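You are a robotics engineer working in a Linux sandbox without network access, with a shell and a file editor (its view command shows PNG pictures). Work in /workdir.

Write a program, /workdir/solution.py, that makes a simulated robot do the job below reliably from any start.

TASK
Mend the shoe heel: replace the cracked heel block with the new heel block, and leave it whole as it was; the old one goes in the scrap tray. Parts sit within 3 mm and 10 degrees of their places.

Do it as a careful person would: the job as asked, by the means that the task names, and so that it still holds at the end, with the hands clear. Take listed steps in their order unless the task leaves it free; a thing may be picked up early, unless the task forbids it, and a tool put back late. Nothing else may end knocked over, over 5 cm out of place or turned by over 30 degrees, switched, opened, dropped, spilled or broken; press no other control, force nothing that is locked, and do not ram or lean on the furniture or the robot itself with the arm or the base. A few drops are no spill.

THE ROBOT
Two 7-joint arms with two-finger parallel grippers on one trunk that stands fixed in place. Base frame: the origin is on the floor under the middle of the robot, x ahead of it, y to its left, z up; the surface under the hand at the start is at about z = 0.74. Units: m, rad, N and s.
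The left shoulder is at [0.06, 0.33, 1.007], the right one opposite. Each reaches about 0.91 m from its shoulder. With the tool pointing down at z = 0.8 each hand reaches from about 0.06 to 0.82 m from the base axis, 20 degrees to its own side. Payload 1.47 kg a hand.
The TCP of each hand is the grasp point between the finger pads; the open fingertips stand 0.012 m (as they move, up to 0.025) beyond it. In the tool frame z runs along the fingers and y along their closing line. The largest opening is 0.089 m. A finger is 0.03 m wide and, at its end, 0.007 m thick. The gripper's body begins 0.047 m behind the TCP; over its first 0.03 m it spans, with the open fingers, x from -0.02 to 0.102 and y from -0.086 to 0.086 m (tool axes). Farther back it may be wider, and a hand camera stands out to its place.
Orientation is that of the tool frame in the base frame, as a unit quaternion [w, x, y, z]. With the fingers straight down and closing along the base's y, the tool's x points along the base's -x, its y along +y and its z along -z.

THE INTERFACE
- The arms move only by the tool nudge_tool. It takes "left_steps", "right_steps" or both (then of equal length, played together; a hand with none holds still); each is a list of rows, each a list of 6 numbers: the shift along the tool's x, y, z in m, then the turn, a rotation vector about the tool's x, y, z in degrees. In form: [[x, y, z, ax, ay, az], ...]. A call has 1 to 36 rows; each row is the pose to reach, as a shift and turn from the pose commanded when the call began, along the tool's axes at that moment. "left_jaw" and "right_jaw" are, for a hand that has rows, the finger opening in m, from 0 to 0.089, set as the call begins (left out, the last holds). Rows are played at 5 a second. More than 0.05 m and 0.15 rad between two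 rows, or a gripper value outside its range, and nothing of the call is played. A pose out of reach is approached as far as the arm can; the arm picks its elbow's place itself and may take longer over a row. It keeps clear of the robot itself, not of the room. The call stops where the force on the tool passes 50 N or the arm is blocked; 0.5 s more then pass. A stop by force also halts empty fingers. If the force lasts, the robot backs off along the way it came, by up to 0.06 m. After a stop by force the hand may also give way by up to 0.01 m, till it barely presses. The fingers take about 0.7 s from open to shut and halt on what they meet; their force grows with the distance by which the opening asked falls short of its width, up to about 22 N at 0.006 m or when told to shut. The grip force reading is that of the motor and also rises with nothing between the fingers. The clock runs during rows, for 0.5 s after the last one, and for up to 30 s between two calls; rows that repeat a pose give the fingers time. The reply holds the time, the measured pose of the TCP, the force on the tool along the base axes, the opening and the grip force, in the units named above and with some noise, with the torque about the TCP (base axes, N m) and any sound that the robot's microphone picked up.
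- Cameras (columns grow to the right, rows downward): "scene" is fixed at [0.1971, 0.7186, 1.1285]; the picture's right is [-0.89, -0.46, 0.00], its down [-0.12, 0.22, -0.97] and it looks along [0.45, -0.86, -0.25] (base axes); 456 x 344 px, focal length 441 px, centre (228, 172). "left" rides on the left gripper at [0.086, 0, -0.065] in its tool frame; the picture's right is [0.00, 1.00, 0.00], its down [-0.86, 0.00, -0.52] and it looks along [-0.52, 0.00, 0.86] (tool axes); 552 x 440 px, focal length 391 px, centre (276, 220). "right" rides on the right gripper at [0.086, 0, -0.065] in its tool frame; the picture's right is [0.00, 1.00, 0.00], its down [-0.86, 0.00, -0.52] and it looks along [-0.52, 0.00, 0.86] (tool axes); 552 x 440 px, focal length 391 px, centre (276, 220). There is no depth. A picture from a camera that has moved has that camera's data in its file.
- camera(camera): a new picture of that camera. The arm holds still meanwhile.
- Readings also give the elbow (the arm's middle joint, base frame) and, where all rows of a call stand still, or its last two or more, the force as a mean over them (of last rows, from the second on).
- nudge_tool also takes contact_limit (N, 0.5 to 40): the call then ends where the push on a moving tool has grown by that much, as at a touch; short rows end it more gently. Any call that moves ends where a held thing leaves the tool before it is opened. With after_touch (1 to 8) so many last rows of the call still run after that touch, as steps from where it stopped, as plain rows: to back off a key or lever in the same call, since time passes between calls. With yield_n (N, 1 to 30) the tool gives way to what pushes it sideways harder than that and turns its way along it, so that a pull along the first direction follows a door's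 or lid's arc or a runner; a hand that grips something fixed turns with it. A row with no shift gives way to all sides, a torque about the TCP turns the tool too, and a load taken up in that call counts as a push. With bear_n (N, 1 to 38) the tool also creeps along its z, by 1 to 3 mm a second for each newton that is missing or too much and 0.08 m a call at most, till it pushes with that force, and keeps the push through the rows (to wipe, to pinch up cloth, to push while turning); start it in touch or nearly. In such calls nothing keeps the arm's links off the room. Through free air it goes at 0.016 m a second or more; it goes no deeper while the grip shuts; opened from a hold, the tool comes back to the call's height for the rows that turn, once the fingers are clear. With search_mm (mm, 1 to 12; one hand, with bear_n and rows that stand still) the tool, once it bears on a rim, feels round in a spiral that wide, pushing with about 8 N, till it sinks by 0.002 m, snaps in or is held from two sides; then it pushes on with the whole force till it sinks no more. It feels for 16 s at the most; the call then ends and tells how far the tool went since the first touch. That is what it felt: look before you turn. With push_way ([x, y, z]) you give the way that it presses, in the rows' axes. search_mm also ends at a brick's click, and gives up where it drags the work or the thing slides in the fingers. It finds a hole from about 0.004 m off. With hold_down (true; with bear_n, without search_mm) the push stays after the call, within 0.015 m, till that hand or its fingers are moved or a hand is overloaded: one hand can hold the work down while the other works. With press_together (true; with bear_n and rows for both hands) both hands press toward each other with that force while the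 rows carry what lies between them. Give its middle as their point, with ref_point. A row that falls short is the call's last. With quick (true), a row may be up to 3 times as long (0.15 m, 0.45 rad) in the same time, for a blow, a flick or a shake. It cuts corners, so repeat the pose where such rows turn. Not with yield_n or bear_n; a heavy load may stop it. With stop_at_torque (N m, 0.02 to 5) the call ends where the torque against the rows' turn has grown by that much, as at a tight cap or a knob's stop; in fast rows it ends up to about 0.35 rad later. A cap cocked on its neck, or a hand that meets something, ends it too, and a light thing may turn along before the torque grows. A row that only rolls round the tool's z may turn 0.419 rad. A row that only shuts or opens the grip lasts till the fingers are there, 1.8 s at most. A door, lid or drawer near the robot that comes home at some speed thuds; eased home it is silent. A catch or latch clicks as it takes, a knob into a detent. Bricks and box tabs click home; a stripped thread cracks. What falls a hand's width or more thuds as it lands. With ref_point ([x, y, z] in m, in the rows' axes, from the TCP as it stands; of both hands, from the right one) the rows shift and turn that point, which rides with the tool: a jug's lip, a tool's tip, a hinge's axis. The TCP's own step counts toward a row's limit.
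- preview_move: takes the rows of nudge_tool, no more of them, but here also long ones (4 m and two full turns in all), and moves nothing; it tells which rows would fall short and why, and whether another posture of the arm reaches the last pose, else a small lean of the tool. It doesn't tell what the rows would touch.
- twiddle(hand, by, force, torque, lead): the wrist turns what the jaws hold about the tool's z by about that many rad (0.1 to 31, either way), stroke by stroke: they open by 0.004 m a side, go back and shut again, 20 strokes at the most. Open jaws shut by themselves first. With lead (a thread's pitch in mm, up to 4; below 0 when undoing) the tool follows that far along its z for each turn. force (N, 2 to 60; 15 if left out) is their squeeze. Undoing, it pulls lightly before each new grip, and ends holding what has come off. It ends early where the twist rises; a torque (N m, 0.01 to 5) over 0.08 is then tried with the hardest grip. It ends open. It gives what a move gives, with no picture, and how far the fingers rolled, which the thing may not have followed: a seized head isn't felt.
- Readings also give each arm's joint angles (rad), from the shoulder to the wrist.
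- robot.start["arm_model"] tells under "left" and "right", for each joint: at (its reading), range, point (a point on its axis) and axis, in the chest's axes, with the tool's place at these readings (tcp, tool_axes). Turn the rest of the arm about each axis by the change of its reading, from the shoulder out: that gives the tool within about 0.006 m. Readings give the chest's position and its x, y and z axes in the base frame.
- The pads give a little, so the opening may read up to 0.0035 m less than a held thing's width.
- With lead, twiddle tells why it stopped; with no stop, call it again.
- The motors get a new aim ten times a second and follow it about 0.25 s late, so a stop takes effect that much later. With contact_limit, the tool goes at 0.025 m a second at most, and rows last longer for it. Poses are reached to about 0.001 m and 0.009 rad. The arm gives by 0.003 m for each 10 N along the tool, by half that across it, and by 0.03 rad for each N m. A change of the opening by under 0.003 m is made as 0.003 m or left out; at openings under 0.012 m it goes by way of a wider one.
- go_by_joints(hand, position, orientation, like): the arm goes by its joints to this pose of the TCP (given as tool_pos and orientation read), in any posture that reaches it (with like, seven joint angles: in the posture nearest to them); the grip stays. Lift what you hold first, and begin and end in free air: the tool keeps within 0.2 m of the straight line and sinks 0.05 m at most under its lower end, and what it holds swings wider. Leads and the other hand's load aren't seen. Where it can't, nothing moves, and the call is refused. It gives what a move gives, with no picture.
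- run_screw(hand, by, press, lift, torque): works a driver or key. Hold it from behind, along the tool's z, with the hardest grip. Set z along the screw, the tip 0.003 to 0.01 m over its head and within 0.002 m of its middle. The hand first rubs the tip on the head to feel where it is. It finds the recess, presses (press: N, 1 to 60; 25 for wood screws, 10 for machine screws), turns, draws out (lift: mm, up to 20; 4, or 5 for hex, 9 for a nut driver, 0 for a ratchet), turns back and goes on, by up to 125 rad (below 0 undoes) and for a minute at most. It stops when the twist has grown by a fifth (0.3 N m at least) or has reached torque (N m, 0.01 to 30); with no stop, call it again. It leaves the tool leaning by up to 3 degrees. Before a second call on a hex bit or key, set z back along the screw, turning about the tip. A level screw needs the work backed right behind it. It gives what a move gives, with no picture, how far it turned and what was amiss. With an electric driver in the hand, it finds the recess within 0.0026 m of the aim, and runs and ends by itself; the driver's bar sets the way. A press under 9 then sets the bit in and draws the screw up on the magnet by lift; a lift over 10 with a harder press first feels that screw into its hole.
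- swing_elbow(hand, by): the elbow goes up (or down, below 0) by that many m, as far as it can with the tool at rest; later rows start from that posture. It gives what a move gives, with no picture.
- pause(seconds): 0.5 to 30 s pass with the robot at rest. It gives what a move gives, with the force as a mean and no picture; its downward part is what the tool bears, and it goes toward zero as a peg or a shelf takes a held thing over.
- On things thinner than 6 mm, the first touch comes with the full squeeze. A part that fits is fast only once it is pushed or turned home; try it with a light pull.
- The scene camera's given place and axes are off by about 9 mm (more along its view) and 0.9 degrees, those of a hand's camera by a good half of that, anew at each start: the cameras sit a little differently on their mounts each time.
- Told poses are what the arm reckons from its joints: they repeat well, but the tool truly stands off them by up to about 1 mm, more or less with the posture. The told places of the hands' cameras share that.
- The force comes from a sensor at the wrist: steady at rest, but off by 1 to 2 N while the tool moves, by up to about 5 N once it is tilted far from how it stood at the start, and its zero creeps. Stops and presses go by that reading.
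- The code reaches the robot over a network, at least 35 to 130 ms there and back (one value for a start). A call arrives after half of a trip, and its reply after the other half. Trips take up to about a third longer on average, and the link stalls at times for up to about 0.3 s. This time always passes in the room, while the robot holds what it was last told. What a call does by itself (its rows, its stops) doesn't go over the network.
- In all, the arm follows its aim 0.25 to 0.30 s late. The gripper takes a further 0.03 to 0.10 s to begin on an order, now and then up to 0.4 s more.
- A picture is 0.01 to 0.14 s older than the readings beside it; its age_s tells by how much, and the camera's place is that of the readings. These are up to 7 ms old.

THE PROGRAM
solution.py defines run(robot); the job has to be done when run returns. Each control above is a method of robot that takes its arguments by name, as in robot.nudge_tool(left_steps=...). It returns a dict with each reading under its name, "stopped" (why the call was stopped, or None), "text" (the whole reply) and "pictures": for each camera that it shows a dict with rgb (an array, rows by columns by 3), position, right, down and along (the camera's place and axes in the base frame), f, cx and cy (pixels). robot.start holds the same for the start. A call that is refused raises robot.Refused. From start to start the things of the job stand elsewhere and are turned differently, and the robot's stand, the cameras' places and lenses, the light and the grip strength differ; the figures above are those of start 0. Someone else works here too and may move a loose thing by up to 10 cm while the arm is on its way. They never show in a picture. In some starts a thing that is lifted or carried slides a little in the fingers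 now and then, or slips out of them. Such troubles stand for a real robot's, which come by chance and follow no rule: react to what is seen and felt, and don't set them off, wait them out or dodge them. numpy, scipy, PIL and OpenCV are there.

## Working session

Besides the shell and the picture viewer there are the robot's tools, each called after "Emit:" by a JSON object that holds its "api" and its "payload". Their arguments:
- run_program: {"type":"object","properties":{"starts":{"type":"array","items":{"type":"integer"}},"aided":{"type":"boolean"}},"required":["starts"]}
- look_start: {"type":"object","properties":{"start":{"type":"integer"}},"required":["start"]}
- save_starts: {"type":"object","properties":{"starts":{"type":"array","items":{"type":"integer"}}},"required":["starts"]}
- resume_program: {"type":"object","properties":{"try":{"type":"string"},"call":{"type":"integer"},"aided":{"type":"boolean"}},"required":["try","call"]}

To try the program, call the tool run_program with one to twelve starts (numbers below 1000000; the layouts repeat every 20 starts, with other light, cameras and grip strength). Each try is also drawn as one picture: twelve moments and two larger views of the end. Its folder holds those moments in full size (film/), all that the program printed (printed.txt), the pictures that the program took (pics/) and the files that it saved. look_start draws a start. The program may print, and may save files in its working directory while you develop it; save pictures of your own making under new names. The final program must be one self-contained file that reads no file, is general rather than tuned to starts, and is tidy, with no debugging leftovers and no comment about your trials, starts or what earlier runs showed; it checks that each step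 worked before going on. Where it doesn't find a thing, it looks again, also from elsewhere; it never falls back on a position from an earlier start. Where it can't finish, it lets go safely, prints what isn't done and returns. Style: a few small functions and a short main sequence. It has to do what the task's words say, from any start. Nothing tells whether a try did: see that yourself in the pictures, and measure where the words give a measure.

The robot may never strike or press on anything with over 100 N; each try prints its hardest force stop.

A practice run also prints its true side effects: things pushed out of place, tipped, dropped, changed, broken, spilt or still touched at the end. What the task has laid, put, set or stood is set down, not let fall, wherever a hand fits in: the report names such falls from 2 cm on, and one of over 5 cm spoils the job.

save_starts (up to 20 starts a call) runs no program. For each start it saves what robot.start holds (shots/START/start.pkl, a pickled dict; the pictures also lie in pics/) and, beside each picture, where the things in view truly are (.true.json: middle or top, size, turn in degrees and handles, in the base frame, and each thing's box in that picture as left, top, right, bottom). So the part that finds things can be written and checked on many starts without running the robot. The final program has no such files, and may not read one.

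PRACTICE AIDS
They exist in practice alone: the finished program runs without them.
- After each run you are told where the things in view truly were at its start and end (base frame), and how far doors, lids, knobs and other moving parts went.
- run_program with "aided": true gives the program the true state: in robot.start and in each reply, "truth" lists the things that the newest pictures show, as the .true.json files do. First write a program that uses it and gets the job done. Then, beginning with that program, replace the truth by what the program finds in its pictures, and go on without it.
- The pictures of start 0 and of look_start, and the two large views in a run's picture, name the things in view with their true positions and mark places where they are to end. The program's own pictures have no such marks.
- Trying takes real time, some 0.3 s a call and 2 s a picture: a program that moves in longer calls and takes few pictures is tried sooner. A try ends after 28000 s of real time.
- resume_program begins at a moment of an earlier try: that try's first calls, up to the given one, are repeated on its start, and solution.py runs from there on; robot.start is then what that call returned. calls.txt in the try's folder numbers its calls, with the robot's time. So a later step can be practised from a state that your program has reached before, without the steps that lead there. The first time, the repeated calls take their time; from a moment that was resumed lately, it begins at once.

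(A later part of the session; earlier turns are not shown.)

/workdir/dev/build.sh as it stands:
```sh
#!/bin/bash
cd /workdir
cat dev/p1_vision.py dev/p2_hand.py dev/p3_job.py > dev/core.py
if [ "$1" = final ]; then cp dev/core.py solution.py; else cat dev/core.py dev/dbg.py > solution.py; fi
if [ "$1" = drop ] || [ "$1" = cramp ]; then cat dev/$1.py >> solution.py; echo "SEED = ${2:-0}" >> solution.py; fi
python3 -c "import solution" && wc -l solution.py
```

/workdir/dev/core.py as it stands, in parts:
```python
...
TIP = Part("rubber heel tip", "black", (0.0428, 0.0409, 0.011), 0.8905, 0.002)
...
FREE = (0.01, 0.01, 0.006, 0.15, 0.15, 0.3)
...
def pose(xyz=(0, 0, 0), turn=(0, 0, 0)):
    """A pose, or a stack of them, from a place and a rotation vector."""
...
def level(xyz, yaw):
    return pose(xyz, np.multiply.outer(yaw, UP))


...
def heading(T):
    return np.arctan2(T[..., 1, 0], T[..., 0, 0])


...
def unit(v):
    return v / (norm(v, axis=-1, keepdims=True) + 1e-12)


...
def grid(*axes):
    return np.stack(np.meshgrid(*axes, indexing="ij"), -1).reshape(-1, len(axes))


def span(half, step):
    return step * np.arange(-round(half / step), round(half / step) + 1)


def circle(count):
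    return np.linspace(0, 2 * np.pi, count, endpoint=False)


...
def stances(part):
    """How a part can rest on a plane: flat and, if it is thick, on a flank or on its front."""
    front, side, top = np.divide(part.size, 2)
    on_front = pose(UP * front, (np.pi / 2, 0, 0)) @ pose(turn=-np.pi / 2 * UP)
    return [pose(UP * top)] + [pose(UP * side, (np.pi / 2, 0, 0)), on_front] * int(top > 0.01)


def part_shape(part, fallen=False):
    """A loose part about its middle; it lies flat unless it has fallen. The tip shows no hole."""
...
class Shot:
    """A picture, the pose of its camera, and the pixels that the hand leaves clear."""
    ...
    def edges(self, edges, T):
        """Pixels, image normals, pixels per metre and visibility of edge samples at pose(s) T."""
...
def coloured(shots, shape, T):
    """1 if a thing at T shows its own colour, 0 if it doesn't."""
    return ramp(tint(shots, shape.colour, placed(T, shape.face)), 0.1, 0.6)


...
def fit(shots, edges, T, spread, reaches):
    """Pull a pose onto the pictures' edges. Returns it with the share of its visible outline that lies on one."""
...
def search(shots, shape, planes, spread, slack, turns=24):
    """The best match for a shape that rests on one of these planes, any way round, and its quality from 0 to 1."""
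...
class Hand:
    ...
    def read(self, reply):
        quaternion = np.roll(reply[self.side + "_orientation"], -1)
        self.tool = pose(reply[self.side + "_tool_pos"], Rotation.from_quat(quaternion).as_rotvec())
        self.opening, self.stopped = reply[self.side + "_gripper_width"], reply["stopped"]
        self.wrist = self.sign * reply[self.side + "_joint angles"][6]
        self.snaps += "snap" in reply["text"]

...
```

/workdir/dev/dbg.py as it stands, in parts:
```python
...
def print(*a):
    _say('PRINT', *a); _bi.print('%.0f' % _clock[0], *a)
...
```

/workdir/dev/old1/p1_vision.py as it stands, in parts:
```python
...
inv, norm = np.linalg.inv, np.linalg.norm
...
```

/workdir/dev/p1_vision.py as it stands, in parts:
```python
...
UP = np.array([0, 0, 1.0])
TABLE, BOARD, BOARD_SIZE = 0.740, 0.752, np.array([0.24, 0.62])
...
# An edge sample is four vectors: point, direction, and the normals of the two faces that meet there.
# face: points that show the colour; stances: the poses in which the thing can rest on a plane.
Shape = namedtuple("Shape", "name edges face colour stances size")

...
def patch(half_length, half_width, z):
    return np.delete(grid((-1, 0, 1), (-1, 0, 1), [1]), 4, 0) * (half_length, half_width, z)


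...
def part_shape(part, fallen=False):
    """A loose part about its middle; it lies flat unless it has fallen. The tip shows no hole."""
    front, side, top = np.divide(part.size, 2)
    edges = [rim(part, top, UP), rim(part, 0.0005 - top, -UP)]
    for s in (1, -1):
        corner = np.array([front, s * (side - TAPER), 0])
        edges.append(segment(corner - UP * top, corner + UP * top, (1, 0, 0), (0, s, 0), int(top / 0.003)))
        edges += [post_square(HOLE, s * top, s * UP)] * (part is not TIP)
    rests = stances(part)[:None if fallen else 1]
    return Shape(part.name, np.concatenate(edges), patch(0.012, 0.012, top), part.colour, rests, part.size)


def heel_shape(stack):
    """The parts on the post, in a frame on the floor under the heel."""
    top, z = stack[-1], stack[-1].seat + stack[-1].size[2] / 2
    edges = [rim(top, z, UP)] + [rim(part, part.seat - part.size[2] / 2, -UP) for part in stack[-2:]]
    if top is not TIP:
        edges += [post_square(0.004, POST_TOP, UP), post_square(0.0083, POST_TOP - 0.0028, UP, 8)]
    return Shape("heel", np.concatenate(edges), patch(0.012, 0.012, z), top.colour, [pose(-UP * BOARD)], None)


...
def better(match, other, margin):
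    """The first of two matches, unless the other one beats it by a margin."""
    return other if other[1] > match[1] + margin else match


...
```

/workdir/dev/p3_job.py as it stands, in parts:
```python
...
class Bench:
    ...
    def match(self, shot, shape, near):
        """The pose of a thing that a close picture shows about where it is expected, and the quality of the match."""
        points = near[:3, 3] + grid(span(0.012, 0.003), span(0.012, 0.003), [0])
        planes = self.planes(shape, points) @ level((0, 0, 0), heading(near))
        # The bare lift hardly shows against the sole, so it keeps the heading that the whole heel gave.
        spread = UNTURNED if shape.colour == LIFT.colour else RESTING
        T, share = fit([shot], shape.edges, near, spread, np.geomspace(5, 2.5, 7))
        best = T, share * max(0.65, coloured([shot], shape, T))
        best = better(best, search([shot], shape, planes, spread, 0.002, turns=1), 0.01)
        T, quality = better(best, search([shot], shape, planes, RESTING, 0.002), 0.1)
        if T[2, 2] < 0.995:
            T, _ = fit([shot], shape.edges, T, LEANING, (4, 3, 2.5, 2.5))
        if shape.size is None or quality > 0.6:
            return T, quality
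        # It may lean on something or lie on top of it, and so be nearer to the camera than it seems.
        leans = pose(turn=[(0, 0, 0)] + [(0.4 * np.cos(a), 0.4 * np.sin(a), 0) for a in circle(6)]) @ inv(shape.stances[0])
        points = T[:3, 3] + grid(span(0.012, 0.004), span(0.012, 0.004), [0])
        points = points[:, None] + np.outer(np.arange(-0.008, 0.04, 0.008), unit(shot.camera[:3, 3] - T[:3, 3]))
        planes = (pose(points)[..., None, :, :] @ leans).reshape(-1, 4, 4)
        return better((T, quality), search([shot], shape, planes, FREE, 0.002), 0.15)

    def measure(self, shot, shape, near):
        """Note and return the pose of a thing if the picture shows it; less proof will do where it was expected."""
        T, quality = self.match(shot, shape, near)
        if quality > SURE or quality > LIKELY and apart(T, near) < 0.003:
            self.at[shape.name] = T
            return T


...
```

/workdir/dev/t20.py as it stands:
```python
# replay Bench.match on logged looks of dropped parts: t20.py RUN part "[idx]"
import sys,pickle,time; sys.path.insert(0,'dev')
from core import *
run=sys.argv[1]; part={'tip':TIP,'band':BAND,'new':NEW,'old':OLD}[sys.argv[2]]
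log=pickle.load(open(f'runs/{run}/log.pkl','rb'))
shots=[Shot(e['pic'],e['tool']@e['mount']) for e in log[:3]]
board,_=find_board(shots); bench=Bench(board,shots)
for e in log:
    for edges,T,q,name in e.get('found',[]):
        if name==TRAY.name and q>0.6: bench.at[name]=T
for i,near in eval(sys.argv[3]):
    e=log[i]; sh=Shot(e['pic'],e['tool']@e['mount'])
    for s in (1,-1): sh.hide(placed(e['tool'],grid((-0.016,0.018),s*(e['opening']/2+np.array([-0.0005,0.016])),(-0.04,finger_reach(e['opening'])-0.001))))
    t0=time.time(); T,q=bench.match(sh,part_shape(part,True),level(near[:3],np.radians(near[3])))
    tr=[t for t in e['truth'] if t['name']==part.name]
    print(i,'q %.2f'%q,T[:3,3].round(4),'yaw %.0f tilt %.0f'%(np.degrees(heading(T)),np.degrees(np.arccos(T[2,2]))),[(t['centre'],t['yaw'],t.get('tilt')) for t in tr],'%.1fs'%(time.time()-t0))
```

View /workdir/pics/m.png

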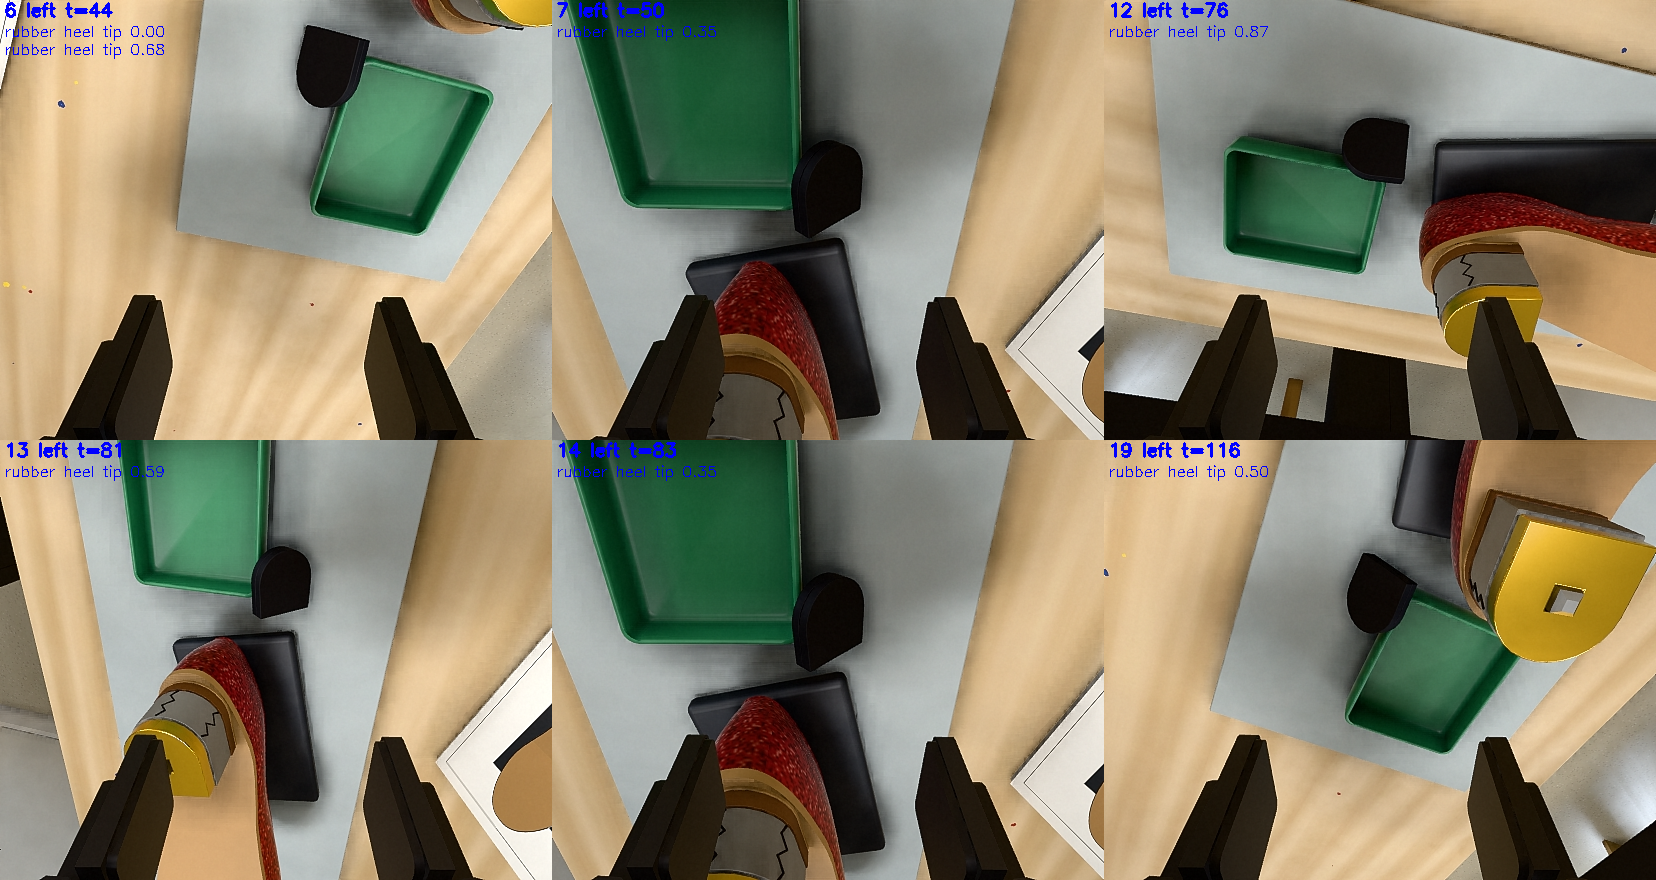

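```bash
cd /workdir && python3 - <<'EOF'
p='dev/p3_job.py'; s=open(p).read()
s=s.replace("leans = pose(turn=[(0, 0, 0)] + [(0.4 * np.cos(a), 0.4 * np.sin(a), 0) for a in circle(6)]) @ inv(shape.stances[0])",
"leans = pose(turn=grid(span(0.7, 0.35), span(0.7, 0.35), [0])) @ inv(shape.stances[0])")
open(p,'w').write(s)
EOF
dev/build.sh >/dev/null
python3 dev/t20.py 018_start43 tip "[(43,(0.6344,0.2650,0.761,-88)),(46,(0.6518,0.2582,0.761,-88)),(52,(0.6385,0.291,0.7575,172)),(41,(0.6577,0.1019,0.7575,1))]"
python3 dev/t20.py 018_start42 tip "[(7,(0.6325,0.1384,0.7575,-87)),(12,(0.6443,0.1392,0.7575,-166)),(13,(0.6354,0.1387,0.7729,-86)),(14,(0.6333,0.1354,0.7575,-88)),(16,(0.6354,0.1345,0.7575,-88)),(19,(0.6365,0.1359,0.7575,-65))]"
for s in 46 48; do echo == $s; tac runs/018_start$s/log.txt | awk '{print} /DROP/{exit}' | tac | grep -vE "^ *[0-9.]+ c[0-9]+ +(l|r|J) " | cut -c1-170 | head -40; done
```

```text
43 q 0.83 [0.6307 0.2532 0.7844] yaw -89 tilt 7 [([0.631, 0.254, 0.784], -89.0, 6)] 0.5s
46 q 0.67 [0.6314 0.252  0.7862] yaw -88 tilt 9 [([0.631, 0.254, 0.784], -89.0, 6)] 0.5s
52 q 0.25 [0.652  0.2696 0.7859] yaw -46 tilt 52 [([0.631, 0.254, 0.784], -89.0, 6)] 0.1s
41 q 0.53 [0.6616 0.0972 0.7709] yaw 1 tilt 13 [([0.631, 0.254, 0.784], -89.0, 6)] 0.4s
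7 q 0.35 [0.636  0.1336 0.7575] yaw -88 tilt 0 [([0.635, 0.138, 0.77], -86.0, 45)] 0.5s
12 q 0.82 [0.6363 0.1382 0.7766] yaw -80 tilt 36 [([0.635, 0.138, 0.77], -86.0, 45)] 0.5s
13 q 0.59 [0.6333 0.1354 0.7575] yaw -88 tilt 0 [([0.635, 0.138, 0.77], -86.0, 45)] 0.5s
14 q 0.35 [0.636  0.1343 0.7575] yaw -88 tilt 0 [([0.635, 0.138, 0.77], -86.0, 45)] 0.5s
16 q 0.36 [0.6361 0.1343 0.7575] yaw -88 tilt 0 [([0.635, 0.138, 0.77], -86.0, 45)] 0.5s
19 q 0.68 [0.6322 0.1429 0.7597] yaw -87 tilt 20 [([0.635, 0.138, 0.77], -86.0, 45)] 0.5s
== 46
 192.9 c109 DROP new heel block
 196.2 c111 PRINT Trying again: the new heel block slipped out of the fingers.
 196.2 c111 >> recover new heel block
 199.3 c113 >> pick new heel block
 200.5 c114 LOOK #29 left (0.4645 -0.0403 0.8311) y13.1 t0.4
 200.5 c115   match new heel block red 29 q 0.03 moved 4.0 (0.4625 -0.0398 0.7525) y4.9 t0.0 ERR 154.5 -85.8 740.5 yaw 85.9 (true tilt 180) 0.0s
 200.5 c115   search new heel block red [29] 14854 24  q 0.00 None  0.1s
 202.8 c116 LOOK #30 left (0.4626 -0.0411 1.0302) y13.1 t0.3
 202.8 c117   search new heel block red [30] 14854 24  q 0.00 None  0.1s
 208.5 c119 LOOK #31 left (0.3496 -0.0001 1.1494) y179.9 t0.0
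 208.5 c120   search new heel block red [31] 14854 24  q 0.43 (0.6518 0.1287 0.7645) y27.5 t0.0 ERR 343.8 82.7 752.5 yaw 108.5 (true tilt 180) 0.4s
 216.2 c121 LOOK #32 left (0.6537 0.1301 0.9342) y27.7 t0.0
 216.2 c122   match new heel block red 32 q 0.29 moved 53.9 (0.6391 0.1182 0.7693) y-73.5 t22.9 ERR 331.1 72.2 757.3 yaw 7.5 (true tilt 180) 0.7s
 227.5 c125 LOOK #33 right (0.5204 -0.1496 1.1002) y-90.2 t0.2
 227.5 c126   search new heel block red [33] 14819 24  q 0.00 None  0.2s
 234.1 c127 LOOK #34 right (0.5501 -0.1498 1.0998) y89.8 t0.1
 234.1 c128   search new heel block red [34] 14819 24  q 0.00 None  0.1s
 244.0 c131 LOOK #35 left (0.5205 0.1504 1.0990) y89.8 t0.3
 244.0 c132   search new heel block red [35] 14819 24  q 0.36 (0.6342 0.1183 0.7741) y-173.8 t90.0 ERR 326.2 72.3 762.1 yaw -92.8 (true tilt 180) 0.3s
 247.9 c133 LOOK #36 left (0.6327 0.1186 0.9338) y6.7 t0.3
 247.9 c134   match new heel block red 36 q 0.25 moved 24.5 (0.6255 0.1198 0.7741) y125.6 t89.4 ERR 317.5 73.8 762.1 yaw -153.4 (true tilt 180) 0.5s
 256.4 c138 LOOK #37 right (0.3302 -0.1996 1.1503) y160.0 t0.1
 256.4 c139   search new heel block red [37] 14800 24  q 0.35 (0.7179 0.0304 0.7645) y-153.6 t0.0 ERR 409.9 -15.6 752.5 yaw -72.6 (true tilt 180) 0.4s
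 265.2 c143 PRINT Trying again: the left arm didn't get where it was sent.
 265.2 c143 >> recover new heel block
 267.6 c145 >> pick new heel block
 269.5 c147 PRINT Trying again: the left arm didn't get where it was sent.
 269.5 c147 >> recover new heel block
 272.0 c149 >> pick new heel block
 273.8 c151 PRINT Trying again: the left arm didn't get where it was sent.
 273.8 c151 >> recover new heel block
 276.1 c153 >> pick new heel block
 277.9 c155 PRINT Trying again: the left arm didn't get where it was sent.
 277.9 c155 >> recover new heel block
 280.2 c157 >> pick new heel block
 282.1 c159 PRINT Trying again: the left arm didn't get where it was sent.
 282.1 c159 >> recover new heel block
 284.4 c161 >> pick new heel block
 286.2 c163 PRINT Trying again: the left arm didn't get where it was sent.
 286.2 c163 >> recover new heel block
== 48
  91.2 c51  DROP cracked heel block
  94.9 c53  PRINT Trying again: the cracked heel block slipped out of the fingers.
  94.9 c53  >> recover cracked heel block
  98.2 c55  >> on_heel cracked heel block
 100.5 c56  LOOK #14 left (0.5430 0.0747 0.9437) y-58.3 t0.0
 100.5 c57    match heel brown 14 q 0.77 moved 0.9 (0.5430 0.0739 0.0004) y-73.4 t0.1 ERR -0.0 -1.1 0.4 yaw -0.4 (true tilt 0) 0.1s
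 100.5 c57    match heel grey 14 q 0.34 moved 1.9 (0.5438 0.0733 0.0005) y-73.2 t0.1 ERR 0.8 -1.7 0.5 yaw -0.2 (true tilt 0) 0.1s
 100.5 c57  >> pick cracked heel block
 102.8 c58  LOOK #15 left (0.5438 0.0735 0.9463) y-73.4 t0.0
 102.8 c59    match cracked heel block grey 15 q 0.15 moved 1.6 (0.5441 0.0741 0.8637) y-72.9 t0.0 ERR 417.1 -41.9 805.7 yaw -124.9 (true tilt 0) 0.4s
 102.8 c59    search cracked heel block grey [15] 18394 24  q 0.47 (0.5335 0.4164 0.7613) y4.7 t25.4 ERR 406.5 300.4 703.3 yaw -47.3 (true tilt 0) 0.9s
 110.7 c60  LOOK #16 left (0.5285 0.4515 0.8357) y94.5 t25.3
 110.7 c61    match cracked heel block grey 16 q 0.56 moved 37.4 (0.5308 0.4239 0.7741) y-103.0 t22.7 ERR 403.8 307.9 716.1 yaw -155.0 (true tilt 0) 0.7s
 119.5 c62  LOOK #17 left (0.5307 0.3899 0.8492) y-102.7 t22.6
 119.5 c63    match cracked heel block grey 17 q 0.34 moved 26.2 (0.5384 0.4287 0.7582) y-94.1 t15.1 ERR 411.4 312.7 700.2 yaw -146.1 (true tilt 0) 1.0s
 124.4 c64  LOOK #18 left (0.5431 0.0756 1.0304) y-102.8 t0.4
 124.4 c65    search cracked heel block grey [18] 18343 24  q 0.53 (0.5157 0.0341 0.7753) y-119.0 t90.0 ERR 388.7 -81.9 717.3 yaw -171.0 (true tilt 0) 1.2s
 128.3 c66  LOOK #19 left (0.5164 0.0322 0.9360) y-73.3 t0.1
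 128.3 c67    match cracked heel block grey 19 q 0.46 moved 11.2 (0.5126 0.0448 0.7752) y-14.2 t89.9 ERR 385.6 -71.2 717.2 yaw -66.2 (true tilt 0) 0.9s
 132.3 c68  LOOK #20 left (0.5497 0.1500 1.1006) y-90.0 t0.2
 132.3 c69    search cracked heel block grey [20] 18307 24  q 0.45 (0.5396 0.4367 0.7525) y-76.5 t0.0 ERR 412.6 320.7 694.5 yaw -128.5 (true tilt 0) 1.2s
 138.8 c70  LOOK #21 left (0.5397 0.4351 0.8354) y-76.5 t0.0
 138.8 c71    match cracked heel block grey 21 q 0.56 moved 35.5 (0.5369 0.4591 0.7299) y-72.0 t10.1 ERR 409.9 343.1 671.9 yaw -124.0 (true tilt 0) 1.1s
 147.6 c72  LOOK #22 left (0.5457 0.4453 0.8276) y108.1 t10.2
 147.6 c73    match cracked heel block grey 22 q 0.18 moved 3.6 (0.5365 0.4562 0.7296) y-73.8 t10.0 ERR 409.5 340.2 671.6 yaw -125.8 (true tilt 0) 0.7s
 153.4 c74  LOOK #23 left (0.5203 0.1502 1.1001) y90.2 t0.2
 153.4 c75    search cracked heel block grey [23] 18292 24  q 0.52 (0.5809 0.0775 0.7753) y32.5 t90.0 ERR 453.9 -38.5 717.3 yaw -19.5 (true tilt 0) 2.1s
 161.9 c76  LOOK #24 left (0.5811 0.0794 0.9368) y-73.7 t0.2
 161.9 c77    match cracked heel block grey 24 q 0.28 moved 35.7 (0.5896 0.0430 0.7752) y10.8 t88.9 ERR 462.6 -73.0 717.2 yaw -41.2 (true tilt 0) 0.9s
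 167.0 c79  LOOK #25 left (0.3495 0.0003 1.1500) y179.9 t0.4
 167.0 c80    search cracked heel block grey [25] 18257 24  q 0.69 (0.4029 0.2844 0.7684) y91.6 t71.2 ERR 275.9 168.4 710.4 yaw 39.6 (true tilt 0) 1.6s
 178.6 c82  LOOK #26 left (0.3721 0.2863 0.8543) y91.9 t18.4
 178.6 c83    match cracked heel block grey 26 q 0.51 moved 64.3 (0.4022 0.3245 0.7673) y-89.1 t71.3 ERR 275.2 208.5 709.3 yaw -141.1 (true tilt 0) 0.9s
 187.0 c84  LOOK #27 left (0.3724 0.3220 0.8537) y-89.1 t18.6
 187.0 c85    match cracked heel block grey 27 q 0.53 moved 55.0 (0.4001 0.3286 0.7600) y88.0 t75.8 ERR 273.1 212.6 702.0 yaw 36.0 (true tilt 0) 1.0s
 195.2 c86  LOOK #28 left (0.3785 0.3438 0.8457) y88.2 t16.3
 195.2 c87    match cracked heel block grey 28 q 0.55 moved 68.4 (0.4086 0.3105 0.7563) y-87.3 t71.6 ERR 281.6 194.5 698.3 yaw -139.3 (true tilt 0) 0.8s
 203.3 c88  >> feel (0.3994 0.3061 0.7845) y-87.3 t18.8
 206.7 c89  << left 0.2 mm
 206.7 c89  LOOK #29 left (0.3990 0.3059 0.7847) y-87.5 t18.6
```

```bash
cd /workdir && cat > dev/t21.py <<'EOF'
import sys,pickle,time; sys.path.insert(0,'dev')
from core import *
log=pickle.load(open('runs/018_start42/log.pkl','rb'))
shape=part_shape(TIP,True); ims=[]
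for i in (7,12,13,14,16,19):
    e=log[i]; sh=Shot(e['pic'],e['tool']@e['mount'])
    best=None
    for a in circle(16):
        T0=pose((0.635,0.138,0.77),0.785*np.array((np.cos(a),np.sin(a),0)))@level((0,0,0),np.radians(-86))
        T,q=fit([sh],shape.edges,T0,FREE,np.geomspace(5,2.5,7))
        if best is None or q>best[1]: best=T,q,a
    T,q,a=best
    print(i,'q %.2f'%q,'col %.2f'%coloured([sh],shape,T),T[:3,3].round(4),'a %.0f yaw %.0f tilt %.0f'%(np.degrees(a),np.degrees(heading(T)),np.degrees(np.arccos(T[2,2]))))
    im=e['pic']['rgb'][...,::-1].copy(); px,_,_,seen=sh.edges(shape.edges,T); c=px.mean(0).astype(int)
    im=(255*(im/255.)**0.5).astype(np.uint8)
    crop=cv2.resize(im[max(0,c[1]-70):c[1]+70,c[0]-70:c[0]+70],None,fx=3,fy=3)
    for p in px[seen]: cv2.circle(crop,tuple(int(v) for v in ((p-(c[0]-70,max(0,c[1]-70))+0.5)*3).round()),1,(255,255,0),-1)
    ims.append(cv2.resize(crop,(420,420)))
cv2.imwrite('pics/m.png',np.vstack([np.hstack(ims[:3]),np.hstack(ims[3:])]))
EOF
python3 dev/t21.py
```

```text
7 q 0.62 col 1.00 [0.635  0.1389 0.7712] a 112 yaw -86 tilt 45
12 q 0.87 col 1.00 [0.6355 0.1386 0.7733] a 68 yaw -86 tilt 28
13 q 0.76 col 1.00 [0.6353 0.1387 0.7709] a 112 yaw -86 tilt 46
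14 q 0.64 col 1.00 [0.6351 0.1394 0.7712] a 112 yaw -86 tilt 45
16 q 0.64 col 1.00 [0.6355 0.1392 0.7711] a 112 yaw -86 tilt 45
19 q 0.64 col 1.00 [0.6347 0.1379 0.7712] a 112 yaw -86 tilt 45
```

View /workdir/pics/m.png

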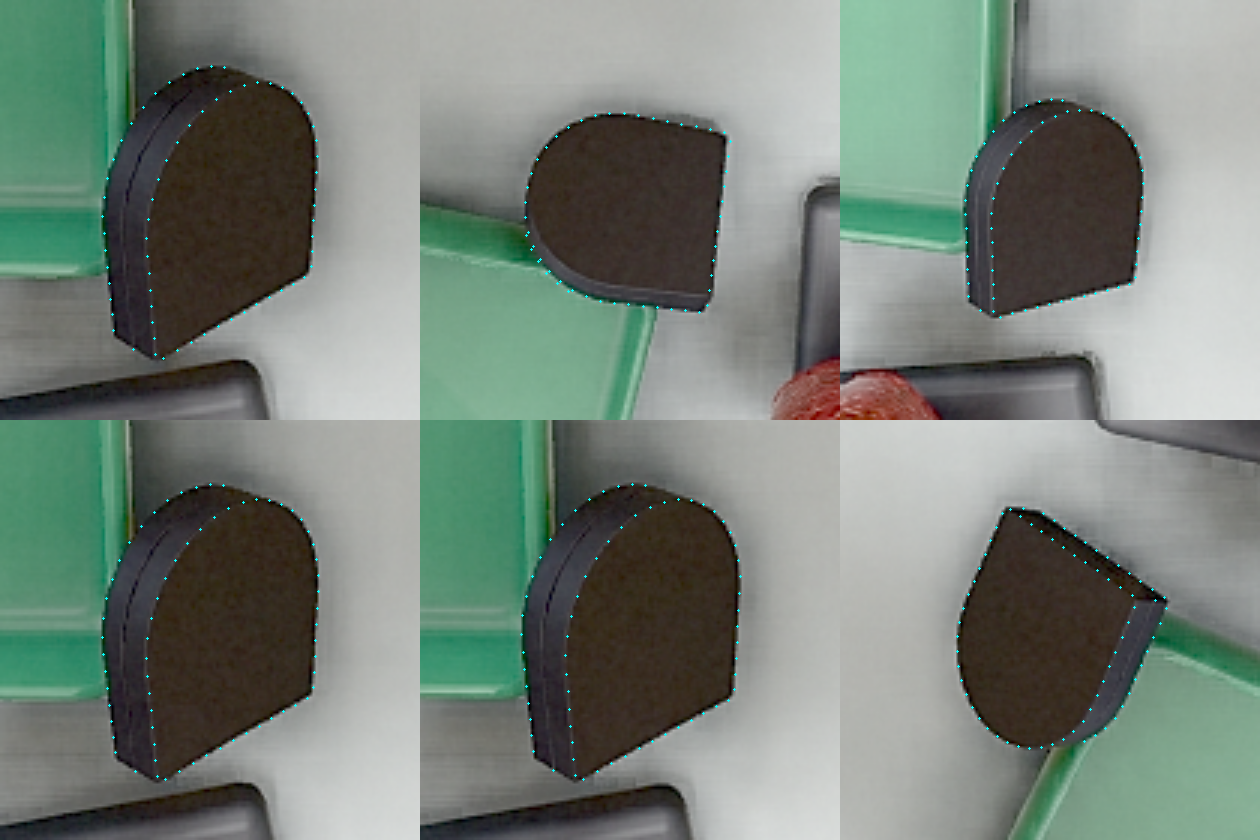

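```bash
cd /workdir && cat > dev/t22.py <<'EOF'
import sys,pickle,time; sys.path.insert(0,'dev')
from core import *
log=pickle.load(open('runs/018_start42/log.pkl','rb'))
shape=part_shape(TIP,True)
for i,c in ((7,(0.636,0.1336)),(12,(0.6443,0.1392)),(13,(0.6333,0.1354)),(14,(0.636,0.1343)),(16,(0.636,0.1343)),(19,(0.6323,0.141))):
    e=log[i]; sh=Shot(e['pic'],e['tool']@e['mount']); c=np.r_[c,0.7575]
    points = c + grid(span(0.012, 0.004), span(0.012, 0.004), [0])
    points = (points[:, None] + np.outer(np.arange(-0.008, 0.04, 0.008), unit(sh.camera[:3, 3] - c))).reshape(-1,3)
    for name,leans in (('grid25',grid(span(0.7,0.35),span(0.7,0.35),[0])),('grid9',grid(span(0.55,0.55),span(0.55,0.55),[0]))):
        t0=time.time()
        T,q=max((search([sh],shape,pose(points,l)@inv(shape.stances[0]),FREE,0.002) for l in leans),key=lambda m:m[1])
        print(i,name,'q %.2f'%q,T[:3,3].round(4),'yaw %.0f tilt %.0f'%(np.degrees(heading(T)),np.degrees(np.arccos(T[2,2]))),T[:2,2].round(2),'%.1fs'%(time.time()-t0))
EOF
python3 dev/t22.py
```

```text
7 grid25 q 0.63 [0.635  0.1388 0.7709] yaw -86 tilt 45 [0.71 0.04] 2.3s
7 grid9 q 0.44 [0.6349 0.1323 0.7488] yaw -89 tilt 15 [-0.01 -0.27] 0.9s
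12 grid25 q 0.89 [0.6364 0.139  0.7782] yaw -87 tilt 38 [ 0.62 -0.04] 2.2s
12 grid9 q 0.88 [0.6364 0.1391 0.7778] yaw -87 tilt 37 [ 0.6  -0.06] 0.8s
13 grid25 q 0.76 [0.6353 0.1388 0.771 ] yaw -86 tilt 46 [0.72 0.05] 2.2s
13 grid9 q 0.69 [0.6335 0.1361 0.7585] yaw -86 tilt 12 [0.05 0.2 ] 0.8s
14 grid25 q 0.64 [0.6351 0.1393 0.7709] yaw -86 tilt 45 [0.71 0.04] 2.1s
14 grid9 q 0.43 [0.635  0.1334 0.7501] yaw -90 tilt 16 [ 0.02 -0.28] 0.7s
16 grid25 q 0.64 [0.6355 0.1391 0.7709] yaw -86 tilt 45 [0.71 0.04] 2.1s
16 grid9 q 0.46 [0.6322 0.1472 0.7888] yaw -84 tilt 39 [ 0.63 -0.03] 0.8s
19 grid25 q 0.66 [0.6313 0.1445 0.7562] yaw -86 tilt 19 [ 0.09 -0.31] 2.1s
19 grid9 q 0.62 [0.6318 0.1434 0.759 ] yaw -87 tilt 27 [ 0.08 -0.45] 0.8s
```

```bash
cd /workdir && cat dev/t11.py dev/ds.py | head -90
```

```text
from ds import *
from collections import defaultdict
rng=np.random.default_rng(0); R=defaultdict(list); seen=set()
for d,i,e,tr in looks():
    if d[:3]<'008' or e['tool'][2,3]>0.9 or e['part']: continue
    for name in {f[3] for f in e.get('found',[])}&set(PARTS)&set(tr):
        t=tr[name]; b=bench_of(d,tr); part=PARTS[name]
        if b is None or norm(np.array(t['centre'])-e['tool'][:3,3])>0.1: continue
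        key=(d,name,round(e['tool'][2,3],2))
        if key in seen: continue
        seen.add(key)
        T0=level(t['centre'],np.radians(t['yaw'])); near=T0@level((*rng.normal(0,0.002,2),0),rng.normal(0,0.03)); sh=shot_of(e)
        shape=part_shape(part); T,q=b.match(sh,shape,near)
        qs=b.match(sh,shape._replace(stances=shape.stances[1:]),near)[1] if len(shape.stances)>1 else 0
        err=norm(T[:3,3]-t['centre'])*1000 if T is not None else 99; tilt=np.degrees(np.arccos(T[2,2])) if T is not None else 0
        R[name].append((q,err,qs))
        if q<0.6 or err>2 or qs>q-0.15 or t.get('tilt'): print(d,i,name,'q %.2f side %.2f err %.1f yaw %.1f tilt %.0f/%s'%(q,qs,err,np.degrees(wrap(heading(T)-heading(T0))) if T is not None else 0,tilt,t.get('tilt')))
for k,v in R.items(): v=np.array(v); print(k,len(v),np.percentile(v[:,0],[0,10,50]).round(2),np.percentile(v[:,1],[50,90,100]).round(1),v[:,2].max().round(2))
# dataset of logged looks with truth
import pickle,glob,sys,numpy as np
sys.path.insert(0,'dev')
import core as C
from core import *
PARTS={p.name:p for p in (OLD,NEW,BAND,TIP)}
def shot_of(e):
    sh=Shot(e['pic'],e['tool']@e['mount'])
    for s in (1,-1):
        across=s*(e['opening']/2+np.array([-0.0005,0.016]))
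        sh.hide(placed(e['tool'],grid((-0.016,0.018),across,(-0.04,finger_reach(e['opening'])-0.001))))
    if e['part']: sh.hide(placed(e['tool']@e['hold_after'],grid(*[(-.5,.5)]*3)*PARTS[e['part']].size))
    return sh
def looks(pat='runs/0[01]*_start*'):
    for d in sorted(glob.glob(pat)):
        try: log=pickle.load(open(d+'/log.pkl','rb'))
        except Exception: continue
        if not isinstance(log,list): continue
        for i,e in enumerate(log):
            if isinstance(e,dict) and e.get('truth') and 'hold_after' in e:
                yield d[5:],i,e,{t['name']:t for t in e['truth'] if 'centre' in t}
def heel_cases():
    for d,i,e,tr in looks():
        if 'heel lift' not in tr or not any(f[3]=='heel' for f in e.get('found',[])) or e['tool'][2,3]>1.05: continue
        L=tr['heel lift']; stack=[LIFT]
        for p in (OLD,NEW,BAND,TIP):
            t=tr.get(p.name)
            if t and norm(np.array(t['centre'])-(*L['centre'][:2],p.seat))<0.004: stack.append(p)
        if e['tool'][2,3]<0.95 and not e['part'] and stack[-1] is LIFT: continue
        yield d,i,e,stack,level((*L['centre'][:2],0),np.radians(L['yaw']))
import json
_B={}
def bench_of(d,tr):
    n=int(d.split('start')[1])%20
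    if n not in _B:
        t=[t for f in glob.glob(f'shots/{n}/**/*.true.json',recursive=True) for t in (lambda j:j if isinstance(j,list) else j.get('things',j.get('truth')))(json.load(open(f))) if t['name']=='heel work board' and 'centre' in t]
        _B[n]=t[0] if t else None
    t=tr.get('heel work board') or _B[n]
    if t is None: return None
    b=Bench.__new__(Bench); b.board=level((*t['centre'][:2],0),np.radians(t['yaw']+90)); b.at={}
    t=tr.get('scrap tray')
    if t: b.at[TRAY.name]=level((*t['centre'][:2],0.7645),np.radians(t['yaw']))
    return b
```

```bash
cd /workdir && python3 - <<'EOF'
p='dev/p3_job.py'; s=open(p).read()
old=s[s.index("        # It may lean on something"):s.index("    def measure(self, shot, shape, near):")]
new='''        # It may lean on something or lie on top of it, and so be nearer to the camera than it seems.
        points = T[:3, 3] + grid(span(0.012, 0.004), span(0.012, 0.004), [0])
        points = np.concatenate([points + unit(shot.camera[:3, 3] - T[:3, 3]) * up for up in span(0.02, 0.007) + 0.012])
        found = [search([shot], shape, pose(points, lean) @ inv(shape.stances[0]), FREE, 0.002)
                 for lean in grid(span(shape.lean, 0.35), span(shape.lean, 0.35), [0])]
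        return better((T, quality), max(found, key=lambda match: match[1]), 0.15)

'''
s=s.replace(old,new)
open(p,'w').write(s)
p='dev/p1_vision.py'; s=open(p).read()
s=s.replace('''# face: points that show the colour; stances: the poses in which the thing can rest on a plane.
Shape = namedtuple("Shape", "name edges face colour stances size")''','''# face: points that show the colour; stances: the poses in which the thing can rest on a plane; lean: how far off them.
Shape = namedtuple("Shape", "name edges face colour stances size lean", defaults=[None, 0])''')
s=s.replace('''    rests = stances(part)[:None if fallen else 1]
    return Shape(part.name, np.concatenate(edges), patch(0.012, 0.012, top), part.colour, rests, part.size)''','''    rests, lean = (stances(part), 0.7) if fallen else (stances(part)[:1], 0.35)
    return Shape(part.name, np.concatenate(edges), patch(0.012, 0.012, top), part.colour, rests, part.size, lean)''')
s=s.replace("top.colour, [pose(-UP * BOARD)], None)","top.colour, [pose(-UP * BOARD)])")
open(p,'w').write(s)
EOF
dev/build.sh >/dev/null; sed -i "s#runs/0\[01\]\*_start\*#runs/0*_start*#" dev/ds.py; time python3 dev/t11.py | tail -60
```

```text
014_start22 33 heel band q 0.93 side 0.00 err 2.0 yaw 0.7 tilt 0/0
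014_start26 18 new heel block q 0.87 side 0.00 err 0.8 yaw 0.1 tilt 18/18
014_start26 19 new heel block q 0.84 side 0.00 err 0.6 yaw 0.1 tilt 18/18
014_start29 20 new heel block q 0.64 side 0.00 err 1.2 yaw -1.0 tilt 18/16
014_start29 21 new heel block q 0.84 side 0.00 err 0.6 yaw -0.4 tilt 16/16
014_start31 16 cracked heel block q 0.79 side 0.00 err 1.0 yaw -0.0 tilt 12/12
014_start31 19 new heel block q 0.79 side 0.00 err 2.0 yaw -0.6 tilt 22/22
014_start31 20 new heel block q 0.80 side 0.00 err 1.8 yaw -0.8 tilt 22/22
014_start31 21 new heel block q 0.83 side 0.00 err 0.9 yaw -0.6 tilt 23/22
014_start32 18 new heel block q 0.91 side 0.00 err 0.6 yaw -0.2 tilt 14/14
014_start32 19 new heel block q 0.90 side 0.00 err 0.9 yaw 0.0 tilt 14/14
014_start33 18 new heel block q 0.87 side 0.00 err 2.3 yaw -0.1 tilt 22/22
014_start33 19 new heel block q 0.83 side 0.00 err 2.0 yaw 0.2 tilt 22/22
014_start33 23 new heel block q 0.48 side 0.00 err 11.8 yaw 26.4 tilt 15/90
017_start19 22 new heel block q 0.71 side 0.00 err 0.7 yaw -0.4 tilt 24/25
017_start19 23 new heel block q 0.82 side 0.00 err 0.6 yaw -0.9 tilt 25/25
017_start26 20 new heel block q 0.91 side 0.00 err 0.7 yaw 0.1 tilt 18/18
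017_start26 21 new heel block q 0.85 side 0.00 err 0.6 yaw 0.1 tilt 18/18
017_start26 35 rubber heel tip q 0.43 side 0.00 err 0.9 yaw -0.8 tilt 0/0
018_start40 17 cracked heel block q 0.36 side 0.00 err 18.1 yaw 90.1 tilt 0/90
018_start40 23 cracked heel block q 0.84 side 0.00 err 0.7 yaw -0.4 tilt 0/180
018_start40 26 new heel block q 0.00 side 0.00 err 1.9 yaw 1.8 tilt 0/0
018_start40 41 rubber heel tip q 0.55 side 0.00 err 0.8 yaw 0.7 tilt 0/0
018_start40 43 rubber heel tip q 0.40 side 0.00 err 0.9 yaw 1.6 tilt 0/0
018_start41 18 new heel block q 0.80 side 0.00 err 1.1 yaw 0.8 tilt 23/25
018_start41 19 new heel block q 0.81 side 0.00 err 0.3 yaw 0.4 tilt 25/25
018_start41 23 new heel block q 0.84 side 0.00 err 0.9 yaw 0.3 tilt 0/180
018_start41 27 heel band q 0.94 side 0.00 err 2.1 yaw 0.0 tilt 0/0
018_start42 17 rubber heel tip q 0.23 side 0.00 err 12.8 yaw -4.6 tilt 0/45
018_start43 39 rubber heel tip q 0.46 side 0.00 err 0.8 yaw 0.5 tilt 0/6
018_start44 32 rubber heel tip q 0.59 side 0.00 err 0.7 yaw -0.1 tilt 0/0
018_start45 24 new heel block q 0.94 side 0.00 err 1.0 yaw -0.2 tilt 21/22
018_start45 25 new heel block q 0.84 side 0.00 err 0.5 yaw -0.4 tilt 21/22
018_start46 18 new heel block q 0.91 side 0.00 err 0.9 yaw 0.1 tilt 18/18
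018_start46 19 new heel block q 0.79 side 0.00 err 1.5 yaw -0.0 tilt 18/18
018_start49 15 heel band q 0.94 side 0.00 err 1.0 yaw 0.3 tilt 0/180
018_start49 16 heel band q 0.86 side 0.00 err 1.1 yaw 0.4 tilt 0/180
018_start49 28 new heel block q 0.64 side 0.00 err 0.4 yaw -0.4 tilt 17/16
018_start49 29 new heel block q 0.88 side 0.00 err 0.8 yaw -0.2 tilt 16/16
018_start49 33 heel band q 0.91 side 0.00 err 1.0 yaw 0.5 tilt 0/180
018_start49 34 heel band q 0.87 side 0.00 err 0.7 yaw 0.4 tilt 0/180
020_start105 18 new heel block q 0.89 side 0.00 err 1.0 yaw -0.2 tilt 21/22
020_start105 19 new heel block q 0.82 side 0.00 err 0.5 yaw 0.0 tilt 22/22
021_start51 16 cracked heel block q 0.94 side 0.00 err 1.3 yaw -0.2 tilt 12/12
021_start51 18 new heel block q 0.90 side 0.00 err 0.4 yaw -0.6 tilt 22/22
021_start51 19 new heel block q 0.78 side 0.00 err 0.4 yaw -0.4 tilt 22/22
021_start52 20 new heel block q 0.86 side 0.00 err 1.5 yaw -0.0 tilt 14/14
021_start52 21 new heel block q 0.91 side 0.00 err 1.2 yaw -0.4 tilt 14/14
021_start52 22 new heel block q 0.88 side 0.00 err 1.1 yaw -0.2 tilt 15/14
021_start53 19 new heel block q 0.84 side 0.00 err 0.4 yaw 0.0 tilt 21/22
021_start53 20 new heel block q 0.65 side 0.00 err 0.6 yaw 0.2 tilt 22/22
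021_start53 45 rubber heel tip q 0.58 side 0.00 err 1.3 yaw 0.3 tilt 0/0
021_start54 18 new heel block q 0.94 side 0.00 err 1.4 yaw -0.2 tilt 16/16
021_start54 19 new heel block q 0.88 side 0.00 err 1.0 yaw -0.4 tilt 16/16
021_start55 18 new heel block q 0.92 side 0.00 err 0.9 yaw -0.0 tilt 18/18
021_start55 19 new heel block q 0.94 side 0.00 err 0.7 yaw 0.0 tilt 18/18
cracked heel block 53 [0.36 0.8  0.83] [ 0.9  1.6 18.1] 0.0
new heel block 140 [0.   0.75 0.88] [ 0.8  1.5 11.8] 0.0
heel band 95 [0.76 0.88 0.93] [0.8 1.7 2.5] 0.0
rubber heel tip 105 [0.23 0.64 0.79] [ 0.9  1.5 12.8] 0.0
real	1m24.836s
user	1m23.221s
sys	0m2.386s
```

```bash
cd /workdir && dev/build.sh drop 0
```

```text
1153 solution.py
```

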